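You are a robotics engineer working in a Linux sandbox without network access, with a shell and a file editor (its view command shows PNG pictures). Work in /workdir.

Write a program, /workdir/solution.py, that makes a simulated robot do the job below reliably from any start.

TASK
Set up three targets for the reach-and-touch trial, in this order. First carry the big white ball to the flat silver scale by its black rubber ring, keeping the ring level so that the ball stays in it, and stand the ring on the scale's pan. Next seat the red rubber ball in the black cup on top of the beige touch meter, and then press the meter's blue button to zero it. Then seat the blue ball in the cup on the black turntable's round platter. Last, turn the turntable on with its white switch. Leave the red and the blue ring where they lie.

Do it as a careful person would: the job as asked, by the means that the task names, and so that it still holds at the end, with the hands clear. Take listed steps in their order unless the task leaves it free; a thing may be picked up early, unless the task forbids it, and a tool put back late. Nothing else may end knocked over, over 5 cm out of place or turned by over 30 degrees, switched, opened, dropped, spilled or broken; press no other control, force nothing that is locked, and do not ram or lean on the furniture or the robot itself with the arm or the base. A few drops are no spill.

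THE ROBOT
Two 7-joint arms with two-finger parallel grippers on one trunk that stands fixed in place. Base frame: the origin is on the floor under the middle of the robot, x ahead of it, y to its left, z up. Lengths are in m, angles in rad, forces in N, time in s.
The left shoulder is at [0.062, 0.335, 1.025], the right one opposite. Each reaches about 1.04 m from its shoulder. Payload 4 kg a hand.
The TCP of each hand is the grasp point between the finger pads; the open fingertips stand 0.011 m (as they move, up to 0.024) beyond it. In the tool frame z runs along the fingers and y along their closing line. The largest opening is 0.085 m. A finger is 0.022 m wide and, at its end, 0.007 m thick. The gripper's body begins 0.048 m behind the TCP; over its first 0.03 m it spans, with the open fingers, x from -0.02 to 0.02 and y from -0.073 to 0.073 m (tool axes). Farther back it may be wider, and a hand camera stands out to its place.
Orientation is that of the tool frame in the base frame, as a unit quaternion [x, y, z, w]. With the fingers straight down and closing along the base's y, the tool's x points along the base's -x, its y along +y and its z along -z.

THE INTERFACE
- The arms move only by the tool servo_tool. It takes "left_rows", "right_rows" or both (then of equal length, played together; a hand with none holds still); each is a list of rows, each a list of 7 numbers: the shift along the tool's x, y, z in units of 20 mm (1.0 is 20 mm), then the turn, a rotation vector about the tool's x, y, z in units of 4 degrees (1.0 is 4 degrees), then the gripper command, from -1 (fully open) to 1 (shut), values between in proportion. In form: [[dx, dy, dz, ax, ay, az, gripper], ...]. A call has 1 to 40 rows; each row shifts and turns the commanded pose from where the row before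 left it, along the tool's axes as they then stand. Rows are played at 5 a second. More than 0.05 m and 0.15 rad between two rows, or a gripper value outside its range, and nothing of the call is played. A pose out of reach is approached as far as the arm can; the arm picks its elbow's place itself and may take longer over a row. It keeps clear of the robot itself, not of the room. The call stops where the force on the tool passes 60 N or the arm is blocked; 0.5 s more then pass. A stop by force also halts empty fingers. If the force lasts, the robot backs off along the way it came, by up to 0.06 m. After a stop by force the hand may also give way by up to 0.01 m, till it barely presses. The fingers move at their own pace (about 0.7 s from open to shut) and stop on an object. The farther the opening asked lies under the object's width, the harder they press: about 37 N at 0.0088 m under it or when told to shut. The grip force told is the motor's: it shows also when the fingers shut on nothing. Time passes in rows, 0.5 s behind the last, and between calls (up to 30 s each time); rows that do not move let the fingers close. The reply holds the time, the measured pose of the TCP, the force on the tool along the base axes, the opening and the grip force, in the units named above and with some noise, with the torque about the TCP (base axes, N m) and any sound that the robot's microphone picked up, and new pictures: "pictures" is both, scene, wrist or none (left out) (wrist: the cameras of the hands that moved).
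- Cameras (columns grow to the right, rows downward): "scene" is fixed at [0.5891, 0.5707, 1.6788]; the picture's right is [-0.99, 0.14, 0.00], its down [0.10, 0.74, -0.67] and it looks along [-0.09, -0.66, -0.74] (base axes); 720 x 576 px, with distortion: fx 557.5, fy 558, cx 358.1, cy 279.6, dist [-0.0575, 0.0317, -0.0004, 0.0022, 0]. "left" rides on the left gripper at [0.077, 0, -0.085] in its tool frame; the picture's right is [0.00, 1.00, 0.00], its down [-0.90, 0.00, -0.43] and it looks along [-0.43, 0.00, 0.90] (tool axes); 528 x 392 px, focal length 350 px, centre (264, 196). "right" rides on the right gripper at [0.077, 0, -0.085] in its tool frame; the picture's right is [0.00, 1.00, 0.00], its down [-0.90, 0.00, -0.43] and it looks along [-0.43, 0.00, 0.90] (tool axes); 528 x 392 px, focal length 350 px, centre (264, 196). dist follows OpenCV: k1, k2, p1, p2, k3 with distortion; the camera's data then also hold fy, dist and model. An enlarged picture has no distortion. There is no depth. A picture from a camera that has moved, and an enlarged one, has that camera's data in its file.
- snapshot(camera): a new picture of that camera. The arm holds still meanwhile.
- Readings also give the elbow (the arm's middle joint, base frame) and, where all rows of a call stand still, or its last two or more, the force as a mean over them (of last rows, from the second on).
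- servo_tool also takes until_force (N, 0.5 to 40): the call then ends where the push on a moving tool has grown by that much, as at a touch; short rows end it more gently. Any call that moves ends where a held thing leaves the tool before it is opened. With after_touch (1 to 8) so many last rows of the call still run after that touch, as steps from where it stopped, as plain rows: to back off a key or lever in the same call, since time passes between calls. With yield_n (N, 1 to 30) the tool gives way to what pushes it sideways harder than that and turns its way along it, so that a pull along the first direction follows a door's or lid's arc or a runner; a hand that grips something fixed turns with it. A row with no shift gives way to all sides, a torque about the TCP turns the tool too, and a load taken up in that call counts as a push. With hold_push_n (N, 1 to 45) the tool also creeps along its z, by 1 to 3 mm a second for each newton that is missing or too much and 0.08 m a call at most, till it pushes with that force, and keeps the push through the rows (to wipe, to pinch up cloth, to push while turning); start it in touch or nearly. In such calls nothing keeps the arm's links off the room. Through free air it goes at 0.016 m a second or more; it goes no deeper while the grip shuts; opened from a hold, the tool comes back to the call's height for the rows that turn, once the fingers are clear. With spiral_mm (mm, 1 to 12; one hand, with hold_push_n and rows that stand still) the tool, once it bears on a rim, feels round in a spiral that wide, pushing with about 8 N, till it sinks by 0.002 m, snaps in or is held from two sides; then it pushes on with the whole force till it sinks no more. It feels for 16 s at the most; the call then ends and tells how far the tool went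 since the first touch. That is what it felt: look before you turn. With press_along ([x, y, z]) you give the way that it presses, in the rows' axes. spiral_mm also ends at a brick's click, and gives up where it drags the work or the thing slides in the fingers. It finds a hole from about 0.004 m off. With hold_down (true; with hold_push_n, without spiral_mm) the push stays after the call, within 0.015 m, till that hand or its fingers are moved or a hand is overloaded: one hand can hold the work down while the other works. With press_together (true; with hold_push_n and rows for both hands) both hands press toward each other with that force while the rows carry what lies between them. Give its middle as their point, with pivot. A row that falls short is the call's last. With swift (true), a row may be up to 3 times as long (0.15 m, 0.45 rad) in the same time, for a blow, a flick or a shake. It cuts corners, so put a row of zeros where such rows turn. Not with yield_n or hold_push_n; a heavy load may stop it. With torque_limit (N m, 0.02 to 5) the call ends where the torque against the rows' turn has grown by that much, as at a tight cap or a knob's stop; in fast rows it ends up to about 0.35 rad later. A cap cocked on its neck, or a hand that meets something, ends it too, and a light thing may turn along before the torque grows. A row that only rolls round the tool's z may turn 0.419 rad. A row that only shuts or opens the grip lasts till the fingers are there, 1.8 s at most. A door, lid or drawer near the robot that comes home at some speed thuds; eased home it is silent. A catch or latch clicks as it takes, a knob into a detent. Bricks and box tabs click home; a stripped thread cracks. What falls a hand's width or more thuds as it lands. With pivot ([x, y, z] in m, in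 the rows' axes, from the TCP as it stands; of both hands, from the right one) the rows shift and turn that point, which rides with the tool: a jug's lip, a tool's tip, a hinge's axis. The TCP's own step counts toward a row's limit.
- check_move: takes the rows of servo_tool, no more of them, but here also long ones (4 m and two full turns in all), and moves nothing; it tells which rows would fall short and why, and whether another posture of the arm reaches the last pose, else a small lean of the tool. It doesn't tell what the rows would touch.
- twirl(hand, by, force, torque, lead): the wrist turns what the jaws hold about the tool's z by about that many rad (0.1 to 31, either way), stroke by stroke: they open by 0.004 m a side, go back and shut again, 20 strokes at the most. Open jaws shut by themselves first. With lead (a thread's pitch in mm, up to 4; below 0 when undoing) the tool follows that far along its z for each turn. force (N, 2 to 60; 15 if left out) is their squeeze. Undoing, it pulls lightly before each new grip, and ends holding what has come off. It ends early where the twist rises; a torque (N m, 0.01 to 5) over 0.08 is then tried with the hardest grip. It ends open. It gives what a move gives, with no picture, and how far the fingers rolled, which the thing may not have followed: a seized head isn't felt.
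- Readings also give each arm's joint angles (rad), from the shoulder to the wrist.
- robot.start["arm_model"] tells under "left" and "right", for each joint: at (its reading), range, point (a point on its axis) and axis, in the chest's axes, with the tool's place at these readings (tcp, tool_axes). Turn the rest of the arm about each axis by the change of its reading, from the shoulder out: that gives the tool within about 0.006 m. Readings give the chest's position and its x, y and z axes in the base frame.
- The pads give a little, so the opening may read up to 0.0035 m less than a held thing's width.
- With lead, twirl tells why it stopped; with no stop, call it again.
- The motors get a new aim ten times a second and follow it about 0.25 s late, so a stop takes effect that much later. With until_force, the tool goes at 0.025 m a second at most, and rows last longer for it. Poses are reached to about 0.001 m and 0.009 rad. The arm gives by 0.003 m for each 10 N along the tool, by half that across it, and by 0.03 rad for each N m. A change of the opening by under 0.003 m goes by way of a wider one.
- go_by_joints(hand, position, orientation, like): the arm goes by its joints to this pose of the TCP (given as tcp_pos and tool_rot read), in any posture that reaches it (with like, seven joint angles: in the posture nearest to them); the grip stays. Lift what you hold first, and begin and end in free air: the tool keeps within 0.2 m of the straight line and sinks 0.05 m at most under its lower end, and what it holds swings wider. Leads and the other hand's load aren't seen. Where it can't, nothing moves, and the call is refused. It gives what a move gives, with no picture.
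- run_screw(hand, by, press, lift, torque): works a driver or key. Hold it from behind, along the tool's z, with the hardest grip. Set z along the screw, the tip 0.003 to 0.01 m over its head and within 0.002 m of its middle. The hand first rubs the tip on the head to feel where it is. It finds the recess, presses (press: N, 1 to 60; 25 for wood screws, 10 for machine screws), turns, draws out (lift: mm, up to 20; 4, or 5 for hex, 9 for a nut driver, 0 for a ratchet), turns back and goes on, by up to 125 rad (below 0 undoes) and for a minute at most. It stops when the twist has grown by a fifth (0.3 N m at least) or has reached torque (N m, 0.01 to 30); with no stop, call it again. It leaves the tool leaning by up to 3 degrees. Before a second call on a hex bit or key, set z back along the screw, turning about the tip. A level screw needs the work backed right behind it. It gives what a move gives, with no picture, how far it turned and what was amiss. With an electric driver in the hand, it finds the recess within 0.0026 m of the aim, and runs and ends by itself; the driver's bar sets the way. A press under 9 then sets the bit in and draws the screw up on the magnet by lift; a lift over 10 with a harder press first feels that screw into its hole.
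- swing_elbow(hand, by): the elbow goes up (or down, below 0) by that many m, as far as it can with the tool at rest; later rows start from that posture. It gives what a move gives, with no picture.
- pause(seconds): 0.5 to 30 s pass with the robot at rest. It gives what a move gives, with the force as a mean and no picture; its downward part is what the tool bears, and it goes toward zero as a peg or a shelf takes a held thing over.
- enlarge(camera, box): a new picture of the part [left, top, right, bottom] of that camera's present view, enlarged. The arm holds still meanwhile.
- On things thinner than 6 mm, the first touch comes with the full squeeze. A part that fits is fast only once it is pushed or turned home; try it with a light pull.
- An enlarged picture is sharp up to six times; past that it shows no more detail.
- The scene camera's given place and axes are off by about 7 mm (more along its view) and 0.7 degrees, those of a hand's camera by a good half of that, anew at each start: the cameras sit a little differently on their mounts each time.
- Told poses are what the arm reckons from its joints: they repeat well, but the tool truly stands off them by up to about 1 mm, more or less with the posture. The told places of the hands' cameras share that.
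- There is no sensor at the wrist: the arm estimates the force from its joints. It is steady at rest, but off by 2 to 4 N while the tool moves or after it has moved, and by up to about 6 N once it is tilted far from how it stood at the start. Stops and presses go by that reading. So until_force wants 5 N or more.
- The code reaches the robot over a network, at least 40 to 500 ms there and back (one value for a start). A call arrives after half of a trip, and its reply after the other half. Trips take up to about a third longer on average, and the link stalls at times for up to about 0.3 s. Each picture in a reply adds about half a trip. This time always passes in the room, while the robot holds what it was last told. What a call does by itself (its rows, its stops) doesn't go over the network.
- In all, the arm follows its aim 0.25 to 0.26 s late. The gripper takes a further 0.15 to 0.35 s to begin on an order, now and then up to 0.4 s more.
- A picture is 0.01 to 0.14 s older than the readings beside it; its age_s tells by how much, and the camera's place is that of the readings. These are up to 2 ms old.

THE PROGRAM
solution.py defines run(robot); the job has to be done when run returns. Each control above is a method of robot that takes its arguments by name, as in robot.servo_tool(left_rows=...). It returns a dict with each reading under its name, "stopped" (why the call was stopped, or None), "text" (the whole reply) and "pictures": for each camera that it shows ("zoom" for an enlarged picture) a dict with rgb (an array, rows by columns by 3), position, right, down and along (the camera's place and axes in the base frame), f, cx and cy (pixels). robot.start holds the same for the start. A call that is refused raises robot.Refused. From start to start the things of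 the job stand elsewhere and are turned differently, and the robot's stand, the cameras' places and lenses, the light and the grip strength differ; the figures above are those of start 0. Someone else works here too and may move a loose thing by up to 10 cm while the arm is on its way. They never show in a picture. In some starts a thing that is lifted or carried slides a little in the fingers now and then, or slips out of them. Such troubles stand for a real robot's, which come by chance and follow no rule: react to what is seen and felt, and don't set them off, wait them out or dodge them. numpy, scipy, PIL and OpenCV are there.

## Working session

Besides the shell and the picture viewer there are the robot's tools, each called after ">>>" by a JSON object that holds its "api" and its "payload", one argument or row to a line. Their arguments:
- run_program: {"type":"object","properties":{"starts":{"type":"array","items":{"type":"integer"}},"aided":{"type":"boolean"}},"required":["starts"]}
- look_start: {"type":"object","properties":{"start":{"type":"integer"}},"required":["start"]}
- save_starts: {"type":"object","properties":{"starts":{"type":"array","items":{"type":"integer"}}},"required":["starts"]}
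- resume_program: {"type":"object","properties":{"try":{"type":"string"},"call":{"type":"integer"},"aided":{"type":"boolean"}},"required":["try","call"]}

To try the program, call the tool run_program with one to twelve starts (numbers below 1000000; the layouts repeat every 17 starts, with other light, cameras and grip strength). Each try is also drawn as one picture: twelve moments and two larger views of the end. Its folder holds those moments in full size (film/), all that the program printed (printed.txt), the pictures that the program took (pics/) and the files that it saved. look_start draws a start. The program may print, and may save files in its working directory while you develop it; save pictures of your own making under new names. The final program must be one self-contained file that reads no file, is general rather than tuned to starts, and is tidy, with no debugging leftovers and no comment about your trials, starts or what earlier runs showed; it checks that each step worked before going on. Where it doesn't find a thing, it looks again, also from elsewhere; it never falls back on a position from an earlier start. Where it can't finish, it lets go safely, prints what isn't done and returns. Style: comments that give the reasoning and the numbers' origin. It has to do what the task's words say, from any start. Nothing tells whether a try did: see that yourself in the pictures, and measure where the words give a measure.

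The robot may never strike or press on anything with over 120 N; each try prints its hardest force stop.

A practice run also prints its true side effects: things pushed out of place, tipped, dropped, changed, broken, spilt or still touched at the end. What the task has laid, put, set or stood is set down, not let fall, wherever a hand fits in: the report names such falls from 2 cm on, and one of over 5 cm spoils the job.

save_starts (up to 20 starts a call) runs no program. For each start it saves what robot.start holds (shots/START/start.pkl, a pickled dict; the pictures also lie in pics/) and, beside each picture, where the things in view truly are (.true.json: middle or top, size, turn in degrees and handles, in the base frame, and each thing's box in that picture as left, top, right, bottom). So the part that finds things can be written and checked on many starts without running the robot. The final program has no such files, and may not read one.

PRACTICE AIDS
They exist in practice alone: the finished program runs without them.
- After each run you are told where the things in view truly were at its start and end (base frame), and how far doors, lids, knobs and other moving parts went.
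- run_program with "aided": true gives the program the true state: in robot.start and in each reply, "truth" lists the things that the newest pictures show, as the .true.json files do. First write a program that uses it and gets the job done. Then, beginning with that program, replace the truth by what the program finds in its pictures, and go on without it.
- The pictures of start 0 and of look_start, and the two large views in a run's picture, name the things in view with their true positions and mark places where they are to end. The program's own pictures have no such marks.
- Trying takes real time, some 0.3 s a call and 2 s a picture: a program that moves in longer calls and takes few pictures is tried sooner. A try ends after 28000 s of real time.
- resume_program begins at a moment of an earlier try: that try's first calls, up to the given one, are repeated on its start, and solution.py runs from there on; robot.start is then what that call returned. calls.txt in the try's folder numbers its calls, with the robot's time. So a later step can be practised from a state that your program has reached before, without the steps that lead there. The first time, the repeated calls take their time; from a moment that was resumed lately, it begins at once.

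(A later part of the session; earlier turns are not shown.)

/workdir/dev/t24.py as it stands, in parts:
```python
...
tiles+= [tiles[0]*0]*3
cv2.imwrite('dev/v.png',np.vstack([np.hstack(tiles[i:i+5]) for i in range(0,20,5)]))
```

>>> {"api": "run_program", "payload": {
  "starts": [300,301,302,303,304,305,306,307,308,309,310,311]
}}

```text
start 300: the program ran to its end; ended at 259 s after 119 calls; force stops 0; side effects: none; picture: runs/065_start300/film.png
truly, at the start (base frame, m): rubber ball ring middle [0.71, -0.27, 0.857], turned -90.0 degrees; bench scale pan top [0.488, 0.065, 0.868], turned -90.0 degrees; red ball middle [0.52, -0.23, 0.88], turned -90.0 degrees; touch meter seat top [0.76, -0.02, 0.917], turned -90.0 degrees; zero button middle [0.629, -0.065, 0.909], slid to -0.0 (shut 0.0, open 0.004); blue ball middle [0.48, 0.23, 0.878], turned -90.0 degrees; turntable cup top [0.775, 0.195, 0.914], turned -90.0 degrees; turntable switch middle [0.622, 0.32, 0.905], turned to -25.0 degrees (shut -25.0, open 25.0); rubber ball ring middle [0.48, 0.23, 0.857], turned -90.0 degrees; bench scale middle [0.47, 0.065, 0.859], turned -90.0 degrees; speed dial middle [0.628, 0.17, 0.91], turned to -50.0 degrees (shut -50.0, open 50.0); rubber ball ring middle [0.52, -0.23, 0.857], turned -90.0 degrees; bench scale tare button middle [0.384, 0.01, 0.869], slid to -0.0 (shut 0.0, open 0.002); touch meter switch middle [0.633, 0.028, 0.91], turned to 25.0 degrees (shut -25.0, open 25.0); white ball middle [0.71, -0.27, 0.902], turned -90.0 degrees; touch meter cup middle [0.76, -0.02, 0.92], slid to 0.0 (shut -0.001, open 0.006)
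truly, at the end (base frame, m): rubber ball ring middle [0.487, 0.066, 0.875], turned -97.0 degrees; red ball middle [0.76, -0.021, 0.947], turned -79.0 degrees; touch meter seat top [0.76, -0.02, 0.917], turned -90.0 degrees; zero button middle [0.629, -0.065, 0.909], slid to -0.0 (shut 0.0, open 0.004); blue ball middle [0.808, 0.21, 0.941], turned -39.0 degrees; turntable cup top [0.808, 0.209, 0.914], turned -43.0 degrees; turntable switch middle [0.632, 0.32, 0.905], turned to 25.0 degrees (shut -25.0, open 25.0); roll timer switch middle [0.723, 0.505, 0.9], turned to -25.0 degrees (shut -25.0, open 25.0); reset button middle [0.73, 0.435, 0.899], slid to -0.0 (shut 0.0, open 0.004); rubber ball ring middle [0.52, -0.23, 0.857], turned -90.0 degrees; rubber ball ring middle [0.48, 0.23, 0.857], turned -90.0 degrees; speed dial middle [0.628, 0.17, 0.91], turned to -50.0 degrees (shut -50.0, open 50.0); turntable platter middle [0.781, 0.235, 0.906], turned to 767.1 degrees (shut 0.0, open 360.0)
truly, parts that move: zero button slides from 0 (shut) to 4 (open) mm: -0 at the start, -0 to 4 on the way, -0 at the end; turntable switch turns from -25 (shut) to 25 (open) degrees: -25 at the start, -25 to 25 on the way, 25 at the end; speed dial turns from -50 (shut) to 50 (open) degrees: -50 at the start, -50 to -50 on the way, -50 at the end; bench scale tare button slides from 0 (shut) to 2 (open) mm: -0 at the start, -0 to -0 on the way, -0 at the end; touch meter switch turns from -25 (shut) to 25 (open) degrees: 25 at the start, 25 to 25 on the way, 25 at the end; touch meter cup slides from -1 (shut) to 6 (open) mm: 0 at the start, 0 to 2.2 on the way, 0.8 at the end; turntable platter turns from 0 (shut) to 360 (open) degrees: 0 at the start, -0.9 to 767.1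 on the way, 767.1 at the end; reset button slides from 0 (shut) to 4 (open) mm: -0 at the start, -0 to -0 on the way, -0 at the end
Done: find the things
Done: stand the white ball's ring on the scale
Done: seat the red ball on the meter
Done: zero the meter
Done: seat the blue ball on the turntable
Done: switch the turntable on

start 301: the program ran to its end; ended at 270 s after 121 calls; force stops 0; side effects: none; picture: runs/065_start301/film.png
truly, at the start (base frame, m): rubber ball ring middle [0.76, -0.27, 0.857], turned -90.0 degrees; bench scale pan top [0.538, 0.016, 0.868], turned -90.0 degrees; red ball middle [0.57, -0.23, 0.88], turned -90.0 degrees; touch meter seat top [0.81, -0.02, 0.917], turned -90.0 degrees; zero button middle [0.679, -0.065, 0.909], slid to -0.0 (shut 0.0, open 0.004); blue ball middle [0.53, 0.23, 0.878], turned -90.0 degrees; turntable cup top [0.825, 0.195, 0.914], turned -90.0 degrees; turntable switch middle [0.672, 0.32, 0.905], turned to -25.0 degrees (shut -25.0, open 25.0); bench scale tare button middle [0.434, -0.039, 0.869], slid to -0.0 (shut 0.0, open 0.002); rubber ball ring middle [0.53, 0.23, 0.857], turned -90.0 degrees; bench scale middle [0.52, 0.016, 0.859], turned -90.0 degrees
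truly, at the end (base frame, m): red ball middle [0.81, -0.02, 0.947], turned -78.0 degrees; touch meter seat top [0.81, -0.02, 0.917], turned -90.0 degrees; zero button middle [0.679, -0.065, 0.909], slid to -0.0 (shut 0.0, open 0.004); blue ball middle [0.793, 0.271, 0.941], turned 138.0 degrees; turntable cup top [0.793, 0.271, 0.914], turned 136.0 degrees; turntable switch middle [0.682, 0.32, 0.905], turned to 25.0 degrees (shut -25.0, open 25.0); touch probe middle [0.51, 0.525, 0.86], turned -90.0 degrees; roll timer switch middle [0.773, 0.505, 0.9], turned to -25.0 degrees (shut -25.0, open 25.0); reset button middle [0.78, 0.435, 0.899], slid to -0.0 (shut 0.0, open 0.004); rubber ball ring middle [0.57, -0.23, 0.857], turned -90.0 degrees; rubber ball ring middle [0.53, 0.23, 0.857], turned -90.0 degrees; speed dial middle [0.678, 0.17, 0.91], turned to -50.0 degrees (shut -50.0, open 50.0); turntable platter middle [0.82, 0.245, 0.906], turned to 945.5 degrees (shut 0.0, open 360.0)
truly, parts that move: zero button slides from 0 (shut) to 4 (open) mm: -0 at the start, -0 to 4 on the way, -0 at the end; turntable switch turns from -25 (shut) to 25 (open) degrees: -25 at the start, -25 to 25 on the way, 25 at the end; bench scale tare button slides from 0 (shut) to 2 (open) mm: -0 at the start, -0 to -0 on the way, -0 at the end; speed dial turns from -50 (shut) to 50 (open) degrees: -50 at the start, -50 to -50 on the way, -50 at the end; touch meter switch turns from -25 (shut) to 25 (open) degrees: 25 at the start, 25 to 25 on the way, 25 at the end; turntable platter turns from 0 (shut) to 360 (open) degrees: 0 at the start, 0 to 945.5 on the way, 945.5 at the end; touch meter cup slides from -1 (shut) to 6 (open) mm: 0 at the start, 0 to 1.2 on the way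, 0.8 at the end; reset button slides from 0 (shut) to 4 (open) mm: -0 at the start, -0 to -0 on the way, -0 at the end
Done: find the things
Done: stand the white ball's ring on the scale
Done: seat the red ball on the meter
Done: zero the meter
Done: seat the blue ball on the turntable
Done: switch the turntable on

start 302: the program ran to its end; ended at 301 s after 121 calls; force stops 0; side effects: none; picture: runs/065_start302/film.png
truly, at the start (base frame, m): rubber ball ring middle [0.71, -0.27, 0.857], turned -90.0 degrees; bench scale pan top [0.419, -0.02, 0.868], turned -90.0 degrees; red ball middle [0.52, -0.23, 0.88], turned -90.0 degrees; touch meter seat top [0.76, -0.02, 0.917], turned -90.0 degrees; zero button middle [0.629, -0.065, 0.909], slid to -0.0 (shut 0.0, open 0.004); blue ball middle [0.48, 0.23, 0.878], turned -90.0 degrees; turntable cup top [0.775, 0.195, 0.914], turned -90.0 degrees; turntable switch middle [0.622, 0.32, 0.905], turned to -25.0 degrees (shut -25.0, open 25.0); rubber ball ring middle [0.48, 0.23, 0.857], turned -90.0 degrees; bench scale middle [0.401, -0.02, 0.859], turned -90.0 degrees; bench scale tare button middle [0.315, -0.075, 0.869], slid to -0.0 (shut 0.0, open 0.002); speed dial middle [0.628, 0.17, 0.91], turned to -50.0 degrees (shut -50.0, open 50.0); touch meter switch middle [0.633, 0.028, 0.91], turned to 25.0 degrees (shut -25.0, open 25.0)
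truly, at the end (base frame, m): rubber ball ring middle [0.418, -0.02, 0.875], turned -80.0 degrees; red ball middle [0.759, -0.02, 0.947], turned -78.0 degrees; touch meter seat top [0.76, -0.02, 0.917], turned -90.0 degrees; zero button middle [0.629, -0.065, 0.909], slid to -0.0 (shut 0.0, open 0.004); blue ball middle [0.73, 0.238, 0.941], turned -176.0 degrees; turntable cup top [0.73, 0.239, 0.914], turned -179.0 degrees; turntable switch middle [0.632, 0.32, 0.905], turned to 25.0 degrees (shut -25.0, open 25.0); roll timer switch middle [0.723, 0.505, 0.9], turned to -25.0 degrees (shut -25.0, open 25.0); reset button middle [0.73, 0.435, 0.899], slid to -0.0 (shut 0.0, open 0.004); touch probe middle [0.391, 0.489, 0.86], turned -90.0 degrees; rubber ball ring middle [0.52, -0.23, 0.857], turned -90.0 degrees; speed dial middle [0.628, 0.17, 0.91], turned to -50.0 degrees (shut -50.0, open 50.0); turntable platter middle [0.767, 0.24, 0.906], turned to 990.6 degrees (shut 0.0, open 360.0); ball tray middle [0.69, 0.725, 0.863], turned -90.0 degrees; steel ball middle [0.728, 0.725, 0.874], turned -90.0 degrees
truly, parts that move: zero button slides from 0 (shut) to 4 (open) mm: -0 at the start, -0 to 4 on the way, -0 at the end; turntable switch turns from -25 (shut) to 25 (open) degrees: -25 at the start, -25 to 25 on the way, 25 at the end; bench scale tare button slides from 0 (shut) to 2 (open) mm: -0 at the start, -0 to -0 on the way, -0 at the end; speed dial turns from -50 (shut) to 50 (open) degrees: -50 at the start, -50 to -50 on the way, -50 at the end; touch meter switch turns from -25 (shut) to 25 (open) degrees: 25 at the start, 25 to 25 on the way, 25 at the end; turntable platter turns from 0 (shut) to 360 (open) degrees: 0 at the start, 0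 to 990.6 on the way, 990.6 at the end; touch meter cup slides from -1 (shut) to 6 (open) mm: 0 at the start, 0 to 1.3 on the way, 0.8 at the end; reset button slides from 0 (shut) to 4 (open) mm: -0 at the start, -0 to -0 on the way, -0 at the end
Done: find the things
Done: stand the white ball's ring on the scale
Done: seat the red ball on the meter
Done: zero the meter
Done: seat the blue ball on the turntable
Done: switch the turntable on

start 303: the program ran to its end; ended at 257 s after 120 calls; force stops 0; side effects: none; picture: runs/065_start303/film.png
truly, at the start (base frame, m): rubber ball ring middle [0.66, -0.27, 0.857], turned -90.0 degrees; bench scale pan top [0.438, -0.056, 0.868], turned -90.0 degrees; red ball middle [0.47, -0.23, 0.88], turned -90.0 degrees; touch meter seat top [0.71, -0.02, 0.917], turned -90.0 degrees; zero button middle [0.579, -0.065, 0.909], slid to -0.0 (shut 0.0, open 0.004); blue ball middle [0.43, 0.23, 0.878], turned -90.0 degrees; turntable cup top [0.725, 0.195, 0.914], turned -90.0 degrees; turntable switch middle [0.572, 0.32, 0.905], turned to -25.0 degrees (shut -25.0, open 25.0); rubber ball ring middle [0.47, -0.23, 0.857], turned -90.0 degrees; bench scale tare button middle [0.334, -0.111, 0.869], slid to -0.0 (shut 0.0, open 0.002); bench scale middle [0.42, -0.056, 0.859], turned -90.0 degrees; white ball middle [0.66, -0.27, 0.902], turned -90.0 degrees; touch meter switch middle [0.583, 0.028, 0.91], turned to 25.0 degrees (shut -25.0, open 25.0); rubber ball ring middle [0.43, 0.23, 0.857], turned -90.0 degrees; speed dial middle [0.578, 0.17, 0.91], turned to -50.0 degrees (shut -50.0, open 50.0); touch meter cup middle [0.71, -0.02, 0.92], slid to 0.0 (shut -0.001, open 0.006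)
truly, at the end (base frame, m): rubber ball ring middle [0.442, -0.053, 0.875], turned -100.0 degrees; red ball middle [0.71, -0.019, 0.947], turned -63.0 degrees; touch meter seat top [0.71, -0.02, 0.917], turned -90.0 degrees; zero button middle [0.579, -0.065, 0.909], slid to -0.0 (shut 0.0, open 0.004); blue ball middle [0.769, 0.238, 0.941], turned 44.0 degrees; turntable cup top [0.77, 0.236, 0.914], turned -6.0 degrees; turntable switch middle [0.582, 0.32, 0.905], turned to 25.0 degrees (shut -25.0, open 25.0); reset button middle [0.68, 0.435, 0.899], slid to -0.0 (shut 0.0, open 0.004); roll timer switch middle [0.673, 0.505, 0.9], turned to -25.0 degrees (shut -25.0, open 25.0); touch probe middle [0.41, 0.453, 0.86], turned -90.0 degrees; speed dial middle [0.578, 0.17, 0.91], turned to -50.0 degrees (shut -50.0, open 50.0); turntable platter middle [0.733, 0.239, 0.906], turned to 804.4 degrees (shut 0.0, open 360.0); rubber ball ring middle [0.47, -0.23, 0.857], turned -90.0 degrees
truly, parts that move: zero button slides from 0 (shut) to 4 (open) mm: -0 at the start, -0 to 4 on the way, -0 at the end; turntable switch turns from -25 (shut) to 25 (open) degrees: -25 at the start, -25 to 25 on the way, 25 at the end; bench scale tare button slides from 0 (shut) to 2 (open) mm: -0 at the start, -0 to -0 on the way, -0 at the end; touch meter switch turns from -25 (shut) to 25 (open) degrees: 25 at the start, 25 to 25 on the way, 25 at the end; speed dial turns from -50 (shut) to 50 (open) degrees: -50 at the start, -50 to -50 on the way, -50 at the end; touch meter cup slides from -1 (shut) to 6 (open) mm: 0 at the start, 0 to 2.5 on the way, 0.8 at the end; turntable platter turns from 0 (shut) to 360 (open) degrees: 0 at the start, 0 to 804.4 on the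 way, 804.4 at the end; reset button slides from 0 (shut) to 4 (open) mm: -0 at the start, -0 to -0 on the way, -0 at the end
Done: find the things
Done: stand the white ball's ring on the scale
Done: seat the red ball on the meter
Done: zero the meter
Done: seat the blue ball on the turntable
Done: switch the turntable on

start 304: the program ran to its end; ended at 299 s after 122 calls; force stops 0; side effects: none; picture: runs/065_start304/film.png
truly, at the start (base frame, m): rubber ball ring middle [0.66, -0.32, 0.857], turned -90.0 degrees; bench scale pan top [0.438, -0.116, 0.868], turned -90.0 degrees; red ball middle [0.47, -0.28, 0.88], turned -90.0 degrees; touch meter seat top [0.71, -0.07, 0.917], turned -90.0 degrees; zero button middle [0.579, -0.115, 0.909], slid to -0.0 (shut 0.0, open 0.004); blue ball middle [0.43, 0.18, 0.878], turned -90.0 degrees; turntable cup top [0.725, 0.145, 0.914], turned -90.0 degrees; turntable switch middle [0.572, 0.27, 0.905], turned to -25.0 degrees (shut -25.0, open 25.0); rubber ball ring middle [0.43, 0.18, 0.857], turned -90.0 degrees; speed dial middle [0.578, 0.12, 0.91], turned to -50.0 degrees (shut -50.0, open 50.0); touch meter switch middle [0.583, -0.022, 0.91], turned to 25.0 degrees (shut -25.0, open 25.0); touch probe middle [0.41, 0.393, 0.86], turned -90.0 degrees; turntable platter middle [0.725, 0.182, 0.906], turned to 0.0 degrees (shut 0.0, open 360.0); reset button middle [0.68, 0.385, 0.899], slid to -0.0 (shut 0.0, open 0.004); bench scale middle [0.42, -0.116, 0.859], turned -90.0 degrees; roll timer switch middle [0.673, 0.455, 0.9], turned to -25.0 degrees (shut -25.0, open 25.0)
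truly, at the end (base frame, m): rubber ball ring middle [0.441, -0.116, 0.875], turned -105.0 degrees; red ball middle [0.71, -0.07, 0.947], turned -46.0 degrees; touch meter seat top [0.71, -0.07, 0.917], turned -90.0 degrees; blue ball middle [0.698, 0.153, 0.941], turned -79.0 degrees; turntable cup top [0.696, 0.156, 0.914], turned -131.0 degrees; turntable switch middle [0.582, 0.27, 0.905], turned to 25.0 degrees (shut -25.0, open 25.0); roll timer switch middle [0.673, 0.455, 0.9], turned to -25.0 degrees (shut -25.0, open 25.0); reset button middle [0.68, 0.385, 0.899], slid to -0.0 (shut 0.0, open 0.004); touch probe middle [0.41, 0.393, 0.86], turned -90.0 degrees; rubber ball ring middle [0.47, -0.28, 0.857], turned -90.0 degrees; steel ball middle [0.678, 0.675, 0.874], turned -90.0 degrees; ball tray middle [0.64, 0.675, 0.863], turned -90.0 degrees; turntable platter middle [0.72, 0.184, 0.906], turned to 1039.1 degrees (shut 0.0, open 360.0); speed dial middle [0.578, 0.12, 0.91], turned to -50.0 degrees (shut -50.0, open 50.0); rubber ball ring middle [0.43, 0.18, 0.857], turned -90.0 degrees; white ball middle [0.441, -0.116, 0.92], turned -96.0 degrees
truly, parts that move: zero button slides from 0 (shut) to 4 (open) mm: -0 at the start, -0 to 4 on the way, -0 at the end; turntable switch turns from -25 (shut) to 25 (open) degrees: -25 at the start, -25 to 25 on the way, 25 at the end; speed dial turns from -50 (shut) to 50 (open) degrees: -50 at the start, -50 to -50 on the way, -50 at the end; touch meter switch turns from -25 (shut) to 25 (open) degrees: 25 at the start, 25 to 25 on the way, 25 at the end; turntable platter turns from 0 (shut) to 360 (open) degrees: 0 at the start, -1.2 to 1039.1 on the way, 1039.1 at the end; reset button slides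 from 0 (shut) to 4 (open) mm: -0 at the start, -0 to -0 on the way, -0 at the end; roll timer switch turns from -25 (shut) to 25 (open) degrees: -25 at the start, -25 to -25 on the way, -25 at the end; touch meter cup slides from -1 (shut) to 6 (open) mm: 0 at the start, 0 to 2.4 on the way, 0.8 at the end
Done: find the things
Done: stand the white ball's ring on the scale
Done: seat the red ball on the meter
Done: zero the meter
Done: seat the blue ball on the turntable
Done: switch the turntable on

start 305: the program ran to its end; ended at 264 s after 120 calls; force stops 0; side effects: none; picture: runs/065_start305/film.png
truly, at the start (base frame, m): rubber ball ring middle [0.71, -0.27, 0.857], turned -90.0 degrees; bench scale pan top [0.488, -0.083, 0.868], turned -90.0 degrees; red ball middle [0.52, -0.23, 0.88], turned -90.0 degrees; touch meter seat top [0.76, -0.02, 0.917], turned -90.0 degrees; zero button middle [0.629, -0.065, 0.909], slid to -0.0 (shut 0.0, open 0.004); blue ball middle [0.48, 0.23, 0.878], turned -90.0 degrees; turntable cup top [0.775, 0.195, 0.914], turned -90.0 degrees; turntable switch middle [0.622, 0.32, 0.905], turned to -25.0 degrees (shut -25.0, open 25.0); bench scale tare button middle [0.384, -0.138, 0.869], slid to -0.0 (shut 0.0, open 0.002); bench scale middle [0.47, -0.083, 0.859], turned -90.0 degrees; rubber ball ring middle [0.52, -0.23, 0.857], turned -90.0 degrees; rubber ball ring middle [0.48, 0.23, 0.857], turned -90.0 degrees; touch meter switch middle [0.633, 0.028, 0.91], turned to 25.0 degrees (shut -25.0, open 25.0); white ball middle [0.71, -0.27, 0.902], turned -90.0 degrees; speed dial middle [0.628, 0.17, 0.91], turned to -50.0 degrees (shut -50.0, open 50.0); touch meter cup middle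 [0.76, -0.02, 0.92], slid to 0.0 (shut -0.001, open 0.006)
truly, at the end (base frame, m): rubber ball ring middle [0.492, -0.078, 0.875], turned -107.0 degrees; red ball middle [0.759, -0.021, 0.947], turned -95.0 degrees; touch meter seat top [0.76, -0.02, 0.917], turned -90.0 degrees; zero button middle [0.629, -0.065, 0.909], slid to -0.0 (shut 0.0, open 0.004); blue ball middle [0.807, 0.271, 0.941], turned 49.0 degrees; turntable cup top [0.807, 0.272, 0.914], turned 45.0 degrees; turntable switch middle [0.632, 0.32, 0.905], turned to 25.0 degrees (shut -25.0, open 25.0); touch probe middle [0.46, 0.426, 0.86], turned -90.0 degrees; roll timer switch middle [0.723, 0.505, 0.9], turned to -25.0 degrees (shut -25.0, open 25.0); reset button middle [0.73, 0.435, 0.899], slid to -0.0 (shut 0.0, open 0.004); rubber ball ring middle [0.52, -0.23, 0.857], turned -90.0 degrees; rubber ball ring middle [0.48, 0.23, 0.857], turned -90.0 degrees; speed dial middle [0.628, 0.17, 0.91], turned to -50.0 degrees (shut -50.0, open 50.0); turntable platter middle [0.78, 0.245, 0.906], turned to 855.1 degrees (shut 0.0, open 360.0); white ball middle [0.492, -0.078, 0.92], turned -105.0 degrees
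truly, parts that move: zero button slides from 0 (shut) to 4 (open) mm: -0 at the start, -0 to 4 on the way, -0 at the end; turntable switch turns from -25 (shut) to 25 (open) degrees: -25 at the start, -25 to 25 on the way, 25 at the end; bench scale tare button slides from 0 (shut) to 2 (open) mm: -0 at the start, -0 to -0 on the way, -0 at the end; touch meter switch turns from -25 (shut) to 25 (open) degrees: 25 at the start, 25 to 25 on the way, 25 at the end; speed dial turns from -50 (shut) to 50 (open) degrees: -50 at the start, -50 to -50 on the way, -50 at the end; touch meter cup slides from -1 (shut) to 6 (open) mm: 0 at the start, 0 to 2.5 on the way, 0.8 at the end; turntable platter turns from 0 (shut) to 360 (open) degrees: 0 at the start, 0 to 855.1 on the way, 855.1 at the end; roll timer switch turns from -25 (shut) to 25 (open) degrees: -25 at the start, -25 to -25 on the way, -25 at the end
Done: find the things
Done: stand the white ball's ring on the scale
Done: seat the red ball on the meter
Done: zero the meter
Done: seat the blue ball on the turntable
Done: switch the turntable on

start 306: the program ran to its end; ended at 252 s after 122 calls; force stops 0; side effects: none; picture: runs/065_start306/film.png
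truly, at the start (base frame, m): rubber ball ring middle [0.76, -0.32, 0.857], turned -90.0 degrees; bench scale pan top [0.538, -0.103, 0.868], turned -90.0 degrees; red ball middle [0.57, -0.28, 0.88], turned -90.0 degrees; touch meter seat top [0.81, -0.07, 0.917], turned -90.0 degrees; zero button middle [0.679, -0.115, 0.909], slid to -0.0 (shut 0.0, open 0.004); blue ball middle [0.53, 0.18, 0.878], turned -90.0 degrees; turntable cup top [0.825, 0.145, 0.914], turned -90.0 degrees; turntable switch middle [0.672, 0.27, 0.905], turned to -25.0 degrees (shut -25.0, open 25.0); rubber ball ring middle [0.53, 0.18, 0.857], turned -90.0 degrees; speed dial middle [0.678, 0.12, 0.91], turned to -50.0 degrees (shut -50.0, open 50.0); touch meter switch middle [0.683, -0.022, 0.91], turned to 25.0 degrees (shut -25.0, open 25.0); bench scale middle [0.52, -0.103, 0.859], turned -90.0 degrees; bench scale tare button middle [0.434, -0.158, 0.869], slid to -0.0 (shut 0.0, open 0.002); touch probe middle [0.51, 0.406, 0.86], turned -90.0 degrees
truly, at the end (base frame, m): rubber ball ring middle [0.539, -0.099, 0.875], turned -95.0 degrees; red ball middle [0.812, -0.07, 0.947], turned -76.0 degrees; touch meter seat top [0.81, -0.07, 0.917], turned -90.0 degrees; zero button middle [0.679, -0.115, 0.909], slid to -0.0 (shut 0.0, open 0.004); blue ball middle [0.839, 0.232, 0.941], turned 73.0 degrees; turntable cup top [0.842, 0.232, 0.914], turned 68.0 degrees; turntable switch middle [0.682, 0.27, 0.905], turned to 25.0 degrees (shut -25.0, open 25.0); touch probe middle [0.51, 0.406, 0.86], turned -90.0 degrees; roll timer switch middle [0.773, 0.455, 0.9], turned to -25.0 degrees (shut -25.0, open 25.0); rubber ball ring middle [0.57, -0.28, 0.857], turned -90.0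 degrees; reset button middle [0.78, 0.385, 0.899], slid to -0.0 (shut 0.0, open 0.004); rubber ball ring middle [0.53, 0.18, 0.857], turned -90.0 degrees; white ball middle [0.539, -0.099, 0.92], turned -95.0 degrees; bench scale tare button middle [0.434, -0.158, 0.869], slid to -0.0 (shut 0.0, open 0.002); speed dial middle [0.678, 0.12, 0.91], turned to -50.0 degrees (shut -50.0, open 50.0); turntable platter middle [0.828, 0.197, 0.906], turned to 877.9 degrees (shut 0.0, open 360.0)
truly, parts that move: zero button slides from 0 (shut) to 4 (open) mm: -0 at the start, -0 to 4 on the way, -0 at the end; turntable switch turns from -25 (shut) to 25 (open) degrees: -25 at the start, -25 to 25 on the way, 25 at the end; speed dial turns from -50 (shut) to 50 (open) degrees: -50 at the start, -50 to -50 on the way, -50 at the end; touch meter switch turns from -25 (shut) to 25 (open) degrees: 25 at the start, 25 to 25 on the way, 25 at the end; bench scale tare button slides from 0 (shut) to 2 (open) mm: -0 at the start, -0 to -0 on the way, -0 at the end; turntable platter turns from 0 (shut) to 360 (open) degrees: 0 at the start, -0.4 to 877.9 on the way, 877.9 at the end; touch meter cup slides from -1 (shut) to 6 (open) mm: 0 at the start, 0 to 1.6 on the way, 0.8 at the end; reset button slides from 0 (shut) to 4 (open) mm: -0 at the start, -0 to -0 on the way, -0 at the end
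Done: find the things
Done: stand the white ball's ring on the scale
Done: seat the red ball on the meter
Done: zero the meter
Done: seat the blue ball on the turntable
Done: switch the turntable on

start 307: the program ran to its end; ended at 284 s after 121 calls; force stops 0; side effects: none; picture: runs/065_start307/film.png
truly, at the start (base frame, m): rubber ball ring middle [0.71, -0.27, 0.857], turned -90.0 degrees; bench scale pan top [0.488, 0.068, 0.868], turned -90.0 degrees; red ball middle [0.52, -0.23, 0.88], turned -90.0 degrees; touch meter seat top [0.76, -0.02, 0.917], turned -90.0 degrees; zero button middle [0.629, -0.065, 0.909], slid to -0.0 (shut 0.0, open 0.004); blue ball middle [0.48, 0.23, 0.878], turned -90.0 degrees; turntable cup top [0.775, 0.195, 0.914], turned -90.0 degrees; turntable switch middle [0.622, 0.32, 0.905], turned to -25.0 degrees (shut -25.0, open 25.0); rubber ball ring middle [0.48, 0.23, 0.857], turned -90.0 degrees; speed dial middle [0.628, 0.17, 0.91], turned to -50.0 degrees (shut -50.0, open 50.0); bench scale middle [0.47, 0.068, 0.859], turned -90.0 degrees; bench scale tare button middle [0.384, 0.013, 0.869], slid to -0.0 (shut 0.0, open 0.002); touch meter switch middle [0.633, 0.028, 0.91], turned to 25.0 degrees (shut -25.0, open 25.0)
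truly, at the end (base frame, m): rubber ball ring middle [0.488, 0.066, 0.875], turned -95.0 degrees; red ball middle [0.76, -0.021, 0.947], turned -79.0 degrees; touch meter seat top [0.76, -0.02, 0.917], turned -90.0 degrees; zero button middle [0.629, -0.065, 0.909], slid to -0.0 (shut 0.0, open 0.004); blue ball middle [0.773, 0.286, 0.941], turned 90.0 degrees; turntable cup top [0.778, 0.285, 0.914], turned 87.0 degrees; turntable switch middle [0.632, 0.32, 0.905], turned to 25.0 degrees (shut -25.0, open 25.0); roll timer switch middle [0.723, 0.505, 0.9], turned to -25.0 degrees (shut -25.0, open 25.0); reset button middle [0.73, 0.435, 0.899], slid to -0.0 (shut 0.0, open 0.004); touch probe middle [0.46, 0.577, 0.86], turned -90.0 degrees; rubber ball ring middle [0.52, -0.23, 0.857], turned -90.0 degrees; rubber ball ring middle [0.48, 0.23, 0.857], turned -90.0 degrees; speed dial middle [0.628, 0.17, 0.91], turned to -50.0 degrees (shut -50.0, open 50.0); turntable platter middle [0.775, 0.248, 0.906], turned to 896.8 degrees (shut 0.0, open 360.0)
truly, parts that move: zero button slides from 0 (shut) to 4 (open) mm: -0 at the start, -0 to 4 on the way, -0 at the end; turntable switch turns from -25 (shut) to 25 (open) degrees: -25 at the start, -25 to 25 on the way, 25 at the end; speed dial turns from -50 (shut) to 50 (open) degrees: -50 at the start, -50 to -50 on the way, -50 at the end; bench scale tare button slides from 0 (shut) to 2 (open) mm: -0 at the start, -0 to -0 on the way, -0 at the end; touch meter switch turns from -25 (shut) to 25 (open) degrees: 25 at the start, 25 to 25 on the way, 25 at the end; turntable platter turns from 0 (shut) to 360 (open) degrees: 0 at the start, -0.1 to 896.8 on the way, 896.8 at the end; touch meter cup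 slides from -1 (shut) to 6 (open) mm: 0 at the start, 0 to 2.7 on the way, 0.8 at the end; reset button slides from 0 (shut) to 4 (open) mm: -0 at the start, -0 to -0 on the way, -0 at the end
Done: find the things
Done: stand the white ball's ring on the scale
Done: seat the red ball on the meter
Done: zero the meter
Done: seat the blue ball on the turntable
Done: switch the turntable on

start 308: the program ran to its end; ended at 256 s after 120 calls; force stops 0; side effects: none; picture: runs/065_start308/film.png
truly, at the start (base frame, m): rubber ball ring middle [0.66, -0.37, 0.857], turned -90.0 degrees; bench scale pan top [0.438, -0.075, 0.868], turned -90.0 degrees; red ball middle [0.47, -0.33, 0.88], turned -90.0 degrees; touch meter seat top [0.71, -0.12, 0.917], turned -90.0 degrees; zero button middle [0.579, -0.165, 0.909], slid to -0.0 (shut 0.0, open 0.004); blue ball middle [0.43, 0.13, 0.878], turned -90.0 degrees; turntable cup top [0.725, 0.095, 0.914], turned -90.0 degrees; turntable switch middle [0.572, 0.22, 0.905], turned to -25.0 degrees (shut -25.0, open 25.0); bench scale tare button middle [0.334, -0.13, 0.869], slid to -0.0 (shut 0.0, open 0.002); rubber ball ring middle [0.47, -0.33, 0.857], turned -90.0 degrees; bench scale middle [0.42, -0.075, 0.859], turned -90.0 degrees; rubber ball ring middle [0.43, 0.13, 0.857], turned -90.0 degrees; touch meter switch middle [0.583, -0.072, 0.91], turned to 25.0 degrees (shut -25.0, open 25.0); speed dial middle [0.578, 0.07, 0.91], turned to -50.0 degrees (shut -50.0, open 50.0); white ball middle [0.66, -0.37, 0.902], turned -90.0 degrees; touch meter cup middle [0.71, -0.12, 0.92], slid to 0.0 (shut -0.001, open 0.006)
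truly, at the end (base frame, m): rubber ball ring middle [0.441, -0.073, 0.875], turned -85.0 degrees; red ball middle [0.71, -0.12, 0.947], turned -43.0 degrees; touch meter seat top [0.71, -0.12, 0.917], turned -90.0 degrees; zero button middle [0.579, -0.165, 0.909], slid to -0.0 (shut 0.0, open 0.004); blue ball middle [0.749, 0.101, 0.941], turned -36.0 degrees; turntable cup top [0.747, 0.101, 0.914], turned -60.0 degrees; turntable switch middle [0.582, 0.22, 0.905], turned to 25.0 degrees (shut -25.0, open 25.0); roll timer switch middle [0.673, 0.405, 0.9], turned to -25.0 degrees (shut -25.0, open 25.0); reset button middle [0.68, 0.335, 0.899], slid to -0.0 (shut 0.0, open 0.004); touch probe middle [0.41, 0.434, 0.86], turned -90.0 degrees; rubber ball ring middle [0.47, -0.33, 0.857], turned -90.0 degrees; touch meter cup middle [0.71, -0.12, 0.919], slid to 0.0008 (shut -0.001, open 0.006); turntable platter middle [0.729, 0.133, 0.906], turned to 749.9 degrees (shut 0.0, open 360.0); touch meter switch middle [0.583, -0.072, 0.91], turned to 25.0 degrees (shut -25.0, open 25.0)
truly, parts that move: zero button slides from 0 (shut) to 4 (open) mm: -0 at the start, -0 to 3.6 on the way, -0 at the end; turntable switch turns from -25 (shut) to 25 (open) degrees: -25 at the start, -25 to 25 on the way, 25 at the end; bench scale tare button slides from 0 (shut) to 2 (open) mm: -0 at the start, -0 to -0 on the way, -0 at the end; touch meter switch turns from -25 (shut) to 25 (open) degrees: 25 at the start, 25 to 25 on the way, 25 at the end; speed dial turns from -50 (shut) to 50 (open) degrees: -50 at the start, -50 to -50 on the way, -50 at the end; touch meter cup slides from -1 (shut) to 6 (open) mm: 0 at the start, 0 to 1.8 on the way, 0.8 at the end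; turntable platter turns from 0 (shut) to 360 (open) degrees: 0 at the start, 0 to 749.9 on the way, 749.9 at the end; reset button slides from 0 (shut) to 4 (open) mm: -0 at the start, -0 to -0 on the way, -0 at the end
Done: find the things
Done: stand the white ball's ring on the scale
Done: seat the red ball on the meter
Done: zero the meter
Done: seat the blue ball on the turntable
Done: switch the turntable on

start 309: the program ran to its end; ended at 294 s after 118 calls; force stops 0; side effects: none; picture: runs/065_start309/film.png
truly, at the start (base frame, m): rubber ball ring middle [0.66, -0.27, 0.857], turned -90.0 degrees; bench scale pan top [0.438, 0.014, 0.868], turned -90.0 degrees; red ball middle [0.47, -0.23, 0.88], turned -90.0 degrees; touch meter seat top [0.71, -0.02, 0.917], turned -90.0 degrees; zero button middle [0.579, -0.065, 0.909], slid to -0.0 (shut 0.0, open 0.004); blue ball middle [0.43, 0.23, 0.878], turned -90.0 degrees; turntable cup top [0.725, 0.195, 0.914], turned -90.0 degrees; turntable switch middle [0.572, 0.32, 0.905], turned to -25.0 degrees (shut -25.0, open 25.0); bench scale tare button middle [0.334, -0.041, 0.869], slid to -0.0 (shut 0.0, open 0.002); rubber ball ring middle [0.43, 0.23, 0.857], turned -90.0 degrees; bench scale middle [0.42, 0.014, 0.859], turned -90.0 degrees; speed dial middle [0.578, 0.17, 0.91], turned to -50.0 degrees (shut -50.0, open 50.0); rubber ball ring middle [0.47, -0.23, 0.857], turned -90.0 degrees; touch meter switch middle [0.583, 0.028, 0.91], turned to 25.0 degrees (shut -25.0, open 25.0)
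truly, at the end (base frame, m): rubber ball ring middle [0.445, 0.013, 0.875], turned -90.0 degrees; red ball middle [0.71, -0.02, 0.947], turned -65.0 degrees; touch meter seat top [0.71, -0.02, 0.917], turned -90.0 degrees; zero button middle [0.579, -0.065, 0.909], slid to -0.0 (shut 0.0, open 0.004); blue ball middle [0.711, 0.284, 0.941], turned 167.0 degrees; turntable cup top [0.716, 0.284, 0.914], turned 102.0 degrees; turntable switch middle [0.582, 0.32, 0.905], turned to 25.0 degrees (shut -25.0, open 25.0); reset button middle [0.68, 0.435, 0.899], slid to -0.0 (shut 0.0, open 0.004); touch probe middle [0.41, 0.523, 0.86], turned -90.0 degrees; turntable platter middle [0.723, 0.248, 0.906], turned to 912.1 degrees (shut 0.0, open 360.0); speed dial middle [0.578, 0.17, 0.91], turned to -50.0 degrees (shut -50.0, open 50.0); rubber ball ring middle [0.47, -0.23, 0.857], turned -90.0 degrees; rubber ball ring middle [0.43, 0.23, 0.857], turned -90.0 degrees
truly, parts that move: zero button slides from 0 (shut) to 4 (open) mm: -0 at the start, -0 to 3.7 on the way, -0 at the end; turntable switch turns from -25 (shut) to 25 (open) degrees: -25 at the start, -25 to 25 on the way, 25 at the end; bench scale tare button slides from 0 (shut) to 2 (open) mm: -0 at the start, -0 to -0 on the way, -0 at the end; speed dial turns from -50 (shut) to 50 (open) degrees: -50 at the start, -50 to -50 on the way, -50 at the end; touch meter switch turns from -25 (shut) to 25 (open) degrees: 25 at the start, 25 to 25 on the way, 25 at the end; turntable platter turns from 0 (shut) to 360 (open) degrees: 0 at the start, -0.4 to 912.1 on the way, 912.1 at the end; touch meter cup slides from -1 (shut) to 6 (open) mm: 0 at the start, 0 to 1.3 on the way, 0.8 at the end; reset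 button slides from 0 (shut) to 4 (open) mm: -0 at the start, -0 to -0 on the way, -0 at the end
Done: find the things
Done: stand the white ball's ring on the scale
Done: seat the red ball on the meter
Done: zero the meter
Done: seat the blue ball on the turntable
Done: switch the turntable on

start 310: the program ran to its end; ended at 264 s after 121 calls; force stops 0; side effects: none; picture: runs/065_start310/film.png
truly, at the start (base frame, m): rubber ball ring middle [0.71, -0.32, 0.857], turned -90.0 degrees; bench scale pan top [0.488, -0.14, 0.868], turned -90.0 degrees; red ball middle [0.52, -0.28, 0.88], turned -90.0 degrees; touch meter seat top [0.76, -0.07, 0.917], turned -90.0 degrees; zero button middle [0.629, -0.115, 0.909], slid to -0.0 (shut 0.0, open 0.004); blue ball middle [0.48, 0.18, 0.878], turned -90.0 degrees; turntable cup top [0.775, 0.145, 0.914], turned -90.0 degrees; turntable switch middle [0.622, 0.27, 0.905], turned to -25.0 degrees (shut -25.0, open 25.0); rubber ball ring middle [0.48, 0.18, 0.857], turned -90.0 degrees; speed dial middle [0.628, 0.12, 0.91], turned to -50.0 degrees (shut -50.0, open 50.0); touch probe middle [0.46, 0.369, 0.86], turned -90.0 degrees; touch meter switch middle [0.633, -0.022, 0.91], turned to 25.0 degrees (shut -25.0, open 25.0); turntable platter middle [0.775, 0.182, 0.906], turned to 0.0 degrees (shut 0.0, open 360.0); bench scale middle [0.47, -0.14, 0.859], turned -90.0 degrees
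truly, at the end (base frame, m): rubber ball ring middle [0.491, -0.136, 0.875], turned -111.0 degrees; red ball middle [0.759, -0.07, 0.947], turned -122.0 degrees; touch meter seat top [0.76, -0.07, 0.917], turned -90.0 degrees; zero button middle [0.629, -0.115, 0.909], slid to -0.0 (shut 0.0, open 0.004); blue ball middle [0.815, 0.212, 0.941], turned 35.0 degrees; turntable cup top [0.814, 0.212, 0.914], turned 30.0 degrees; turntable switch middle [0.632, 0.27, 0.905], turned to 25.0 degrees (shut -25.0, open 25.0); roll timer switch middle [0.723, 0.455, 0.9], turned to -25.0 degrees (shut -25.0, open 25.0); touch probe middle [0.46, 0.369, 0.86], turned -90.0 degrees; reset button middle [0.73, 0.385, 0.899], slid to -0.0 (shut 0.0, open 0.004); rubber ball ring middle [0.52, -0.28, 0.857], turned -90.0 degrees; white ball middle [0.491, -0.136, 0.92], turned -112.0 degrees; rubber ball ring middle [0.48, 0.18, 0.857], turned -90.0 degrees; bench scale tare button middle [0.384, -0.195, 0.869], slid to -0.0 (shut 0.0, open 0.002); speed dial middle [0.628, 0.12, 0.91], turned to -50.0 degrees (shut -50.0, open 50.0); turntable platter middle [0.782, 0.194, 0.906], turned to 840.0 degrees (shut 0.0, open 360.0)
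truly, parts that move: zero button slides from 0 (shut) to 4 (open) mm: -0 at the start, -0 to 4 on the way, -0 at the end; turntable switch turns from -25 (shut) to 25 (open) degrees: -25 at the start, -25 to 25 on the way, 25 at the end; speed dial turns from -50 (shut) to 50 (open) degrees: -50 at the start, -50 to -50 on the way, -50 at the end; touch meter switch turns from -25 (shut) to 25 (open) degrees: 25 at the start, 25 to 25 on the way, 25 at the end; turntable platter turns from 0 (shut) to 360 (open) degrees: 0 at the start, 0 to 840 on the way, 840 at the end; touch meter cup slides from -1 (shut) to 6 (open) mm: 0 at the start, 0 to 1.7 on the way, 0.8 at the end; reset button slides from 0 (shut) to 4 (open) mm: -0 at the start, -0 to -0 on the way, -0 at the end; roll timer switch turns from -25 (shut) to 25 (open) degrees: -25 at the start, -25 to -25 on the way, -25 at the end
Done: find the things
Done: stand the white ball's ring on the scale
Done: seat the red ball on the meter
Done: zero the meter
Done: seat the blue ball on the turntable
Done: switch the turntable on

start 311: the program ran to its end; ended at 285 s after 120 calls; force stops 0; side effects: none; picture: runs/065_start311/film.png
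truly, at the start (base frame, m): rubber ball ring middle [0.66, -0.27, 0.857], turned -90.0 degrees; bench scale pan top [0.438, 0.086, 0.868], turned -90.0 degrees; red ball middle [0.47, -0.23, 0.88], turned -90.0 degrees; touch meter seat top [0.71, -0.02, 0.917], turned -90.0 degrees; zero button middle [0.579, -0.065, 0.909], slid to -0.0 (shut 0.0, open 0.004); blue ball middle [0.43, 0.23, 0.878], turned -90.0 degrees; turntable cup top [0.725, 0.195, 0.914], turned -90.0 degrees; turntable switch middle [0.572, 0.32, 0.905], turned to -25.0 degrees (shut -25.0, open 25.0); rubber ball ring middle [0.43, 0.23, 0.857], turned -90.0 degrees; speed dial middle [0.578, 0.17, 0.91], turned to -50.0 degrees (shut -50.0, open 50.0); bench scale middle [0.42, 0.086, 0.859], turned -90.0 degrees; bench scale tare button middle [0.334, 0.031, 0.869], slid to -0.0 (shut 0.0, open 0.002); touch meter switch middle [0.583, 0.028, 0.91], turned to 25.0 degrees (shut -25.0, open 25.0); turntable platter middle [0.725, 0.232, 0.906], turned to 0.0 degrees (shut 0.0, open 360.0); reset button middle [0.68, 0.435, 0.899], slid to -0.0 (shut 0.0, open 0.004); rubber ball ring middle [0.47, -0.23, 0.857], turned -90.0 degrees
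truly, at the end (base frame, m): rubber ball ring middle [0.442, 0.085, 0.875], turned -95.0 degrees; bench scale pan top [0.438, 0.086, 0.868], turned -90.0 degrees; red ball middle [0.709, -0.019, 0.947], turned -63.0 degrees; touch meter seat top [0.71, -0.02, 0.917], turned -90.0 degrees; zero button middle [0.579, -0.065, 0.909], slid to -0.0 (shut 0.0, open 0.004); blue ball middle [0.687, 0.265, 0.941], turned -171.0 degrees; turntable cup top [0.691, 0.27, 0.914], turned 139.0 degrees; turntable switch middle [0.582, 0.32, 0.905], turned to 25.0 degrees (shut -25.0, open 25.0); reset button middle [0.68, 0.435, 0.899], slid to -0.0 (shut 0.0, open 0.004); roll timer switch middle [0.673, 0.505, 0.9], turned to -25.0 degrees (shut -25.0, open 25.0); wooden ball middle [0.602, 0.649, 0.879], turned -90.0 degrees; turntable platter middle [0.719, 0.245, 0.906], turned to 948.9 degrees (shut 0.0, open 360.0); speed dial middle [0.578, 0.17, 0.91], turned to -50.0 degrees (shut -50.0, open 50.0); touch probe middle [0.41, 0.595, 0.86], turned -90.0 degrees; rubber ball ring middle [0.47, -0.23, 0.857], turned -90.0 degrees; rubber ball ring middle [0.43, 0.23, 0.857], turned -90.0 degrees
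truly, parts that move: zero button slides from 0 (shut) to 4 (open) mm: -0 at the start, -0 to 4 on the way, -0 at the end; turntable switch turns from -25 (shut) to 25 (open) degrees: -25 at the start, -25 to 25 on the way, 25 at the end; speed dial turns from -50 (shut) to 50 (open) degrees: -50 at the start, -50 to -50 on the way, -50 at the end; bench scale tare button slides from 0 (shut) to 2 (open) mm: -0 at the start, -0 to -0 on the way, -0 at the end; touch meter switch turns from -25 (shut) to 25 (open) degrees: 25 at the start, 25 to 25 on the way, 25 at the end; turntable platter turns from 0 (shut) to 360 (open) degrees: 0 at the start, 0 to 948.9 on the way, 948.9 at the end; reset button slides from 0 (shut) to 4 (open) mm: -0 at the start, -0 to -0 on the way, -0 at the end; touch meter cup slides from -1 (shut) to 6 (open) mm: 0 at the start, 0 to 2.2 on the way, 0.8 at the end
Done: find the things
Done: stand the white ball's ring on the scale
Done: seat the red ball on the meter
Done: zero the meter
Done: seat the blue ball on the turntable
Done: switch the turntable on
```

```bash
cd /workdir; ls runs/065_start301 runs/065_start301/film | tr '\n' ' '; python - <<'EOF'
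import cv2,glob,numpy as np
print(cv2.imread('/workdir/runs/065_start301/film.png').shape)
EOF
```

```text
runs/065_start301: calls.txt film film.png pics printed.txt solution.py  runs/065_start301/film: 00_0s.png 01_26s.png 02_42s.png 03_59s.png 04_79s.png 05_99s.png 06_123s.png 07_150s.png 08_181s.png 09_215s.png 10_239s.png 11_270s.png (1000, 1280, 3)
```

View /workdir/runs/065_start301/film.png

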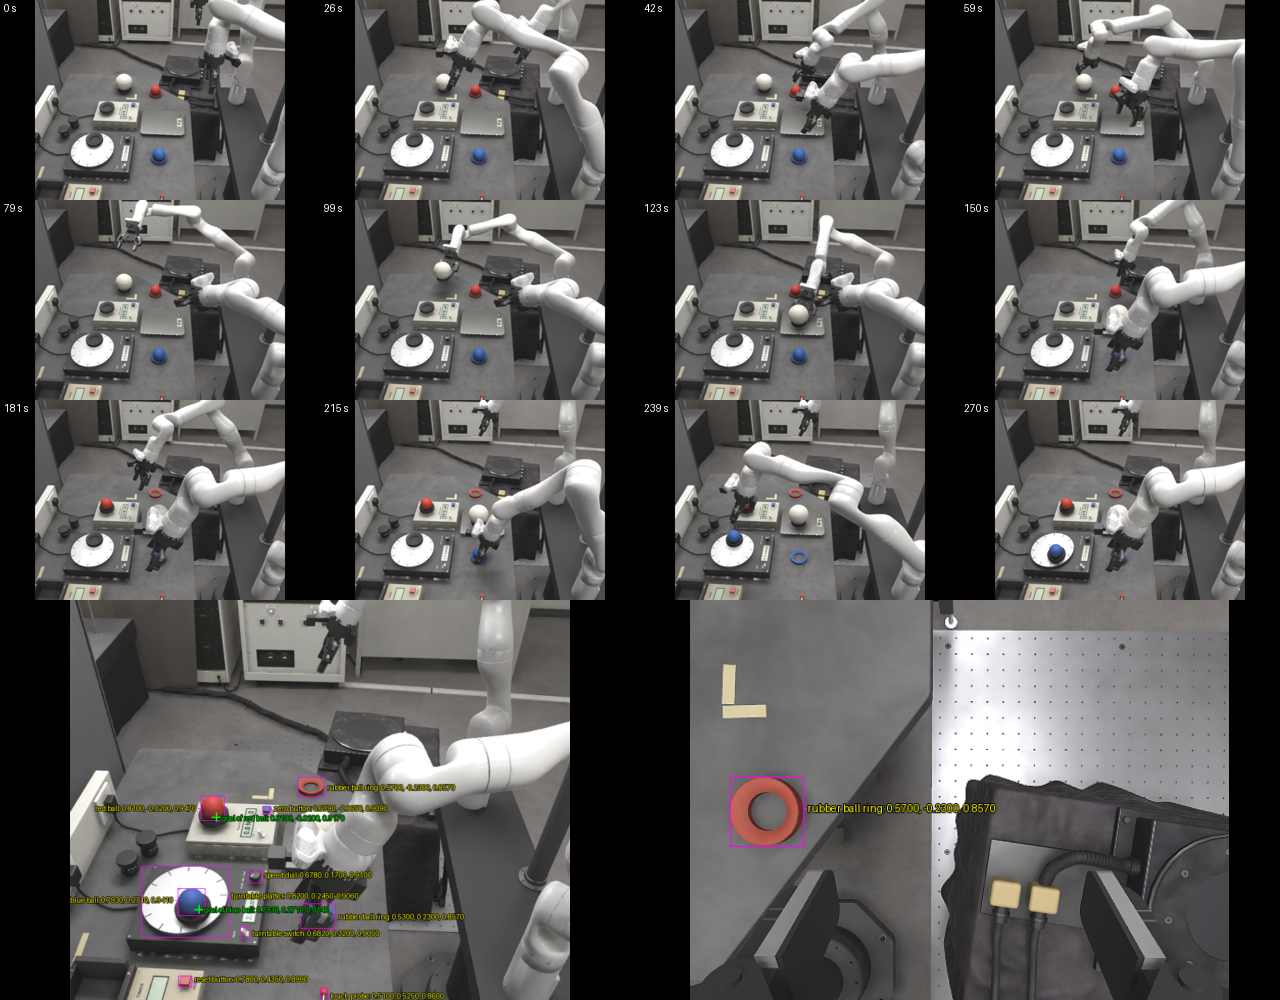

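```bash
cd /workdir; python - <<'EOF'
import cv2,glob,numpy as np
ims=[]
for s in range(300,312):
    f=sorted(glob.glob(f'runs/065_start{s}/film/*.png'))[10]
    im=cv2.imread(f); h,w=im.shape[:2]
    im=im[int(.3*h):int(.95*h), int(.12*w):int(.72*w)]
    im=cv2.resize(im,(380,int(380*im.shape[0]/im.shape[1])),interpolation=cv2.INTER_CUBIC)
    cv2.putText(im,f'{s} {f.split("_")[-1][:-4]}',(4,14),0,0.5,(0,255,255),1); ims.append(im)
cv2.imwrite('dev/v.png',np.vstack([np.hstack(ims[i:i+4]) for i in range(0,12,4)]))
EOF
```

```text
(no output)
```

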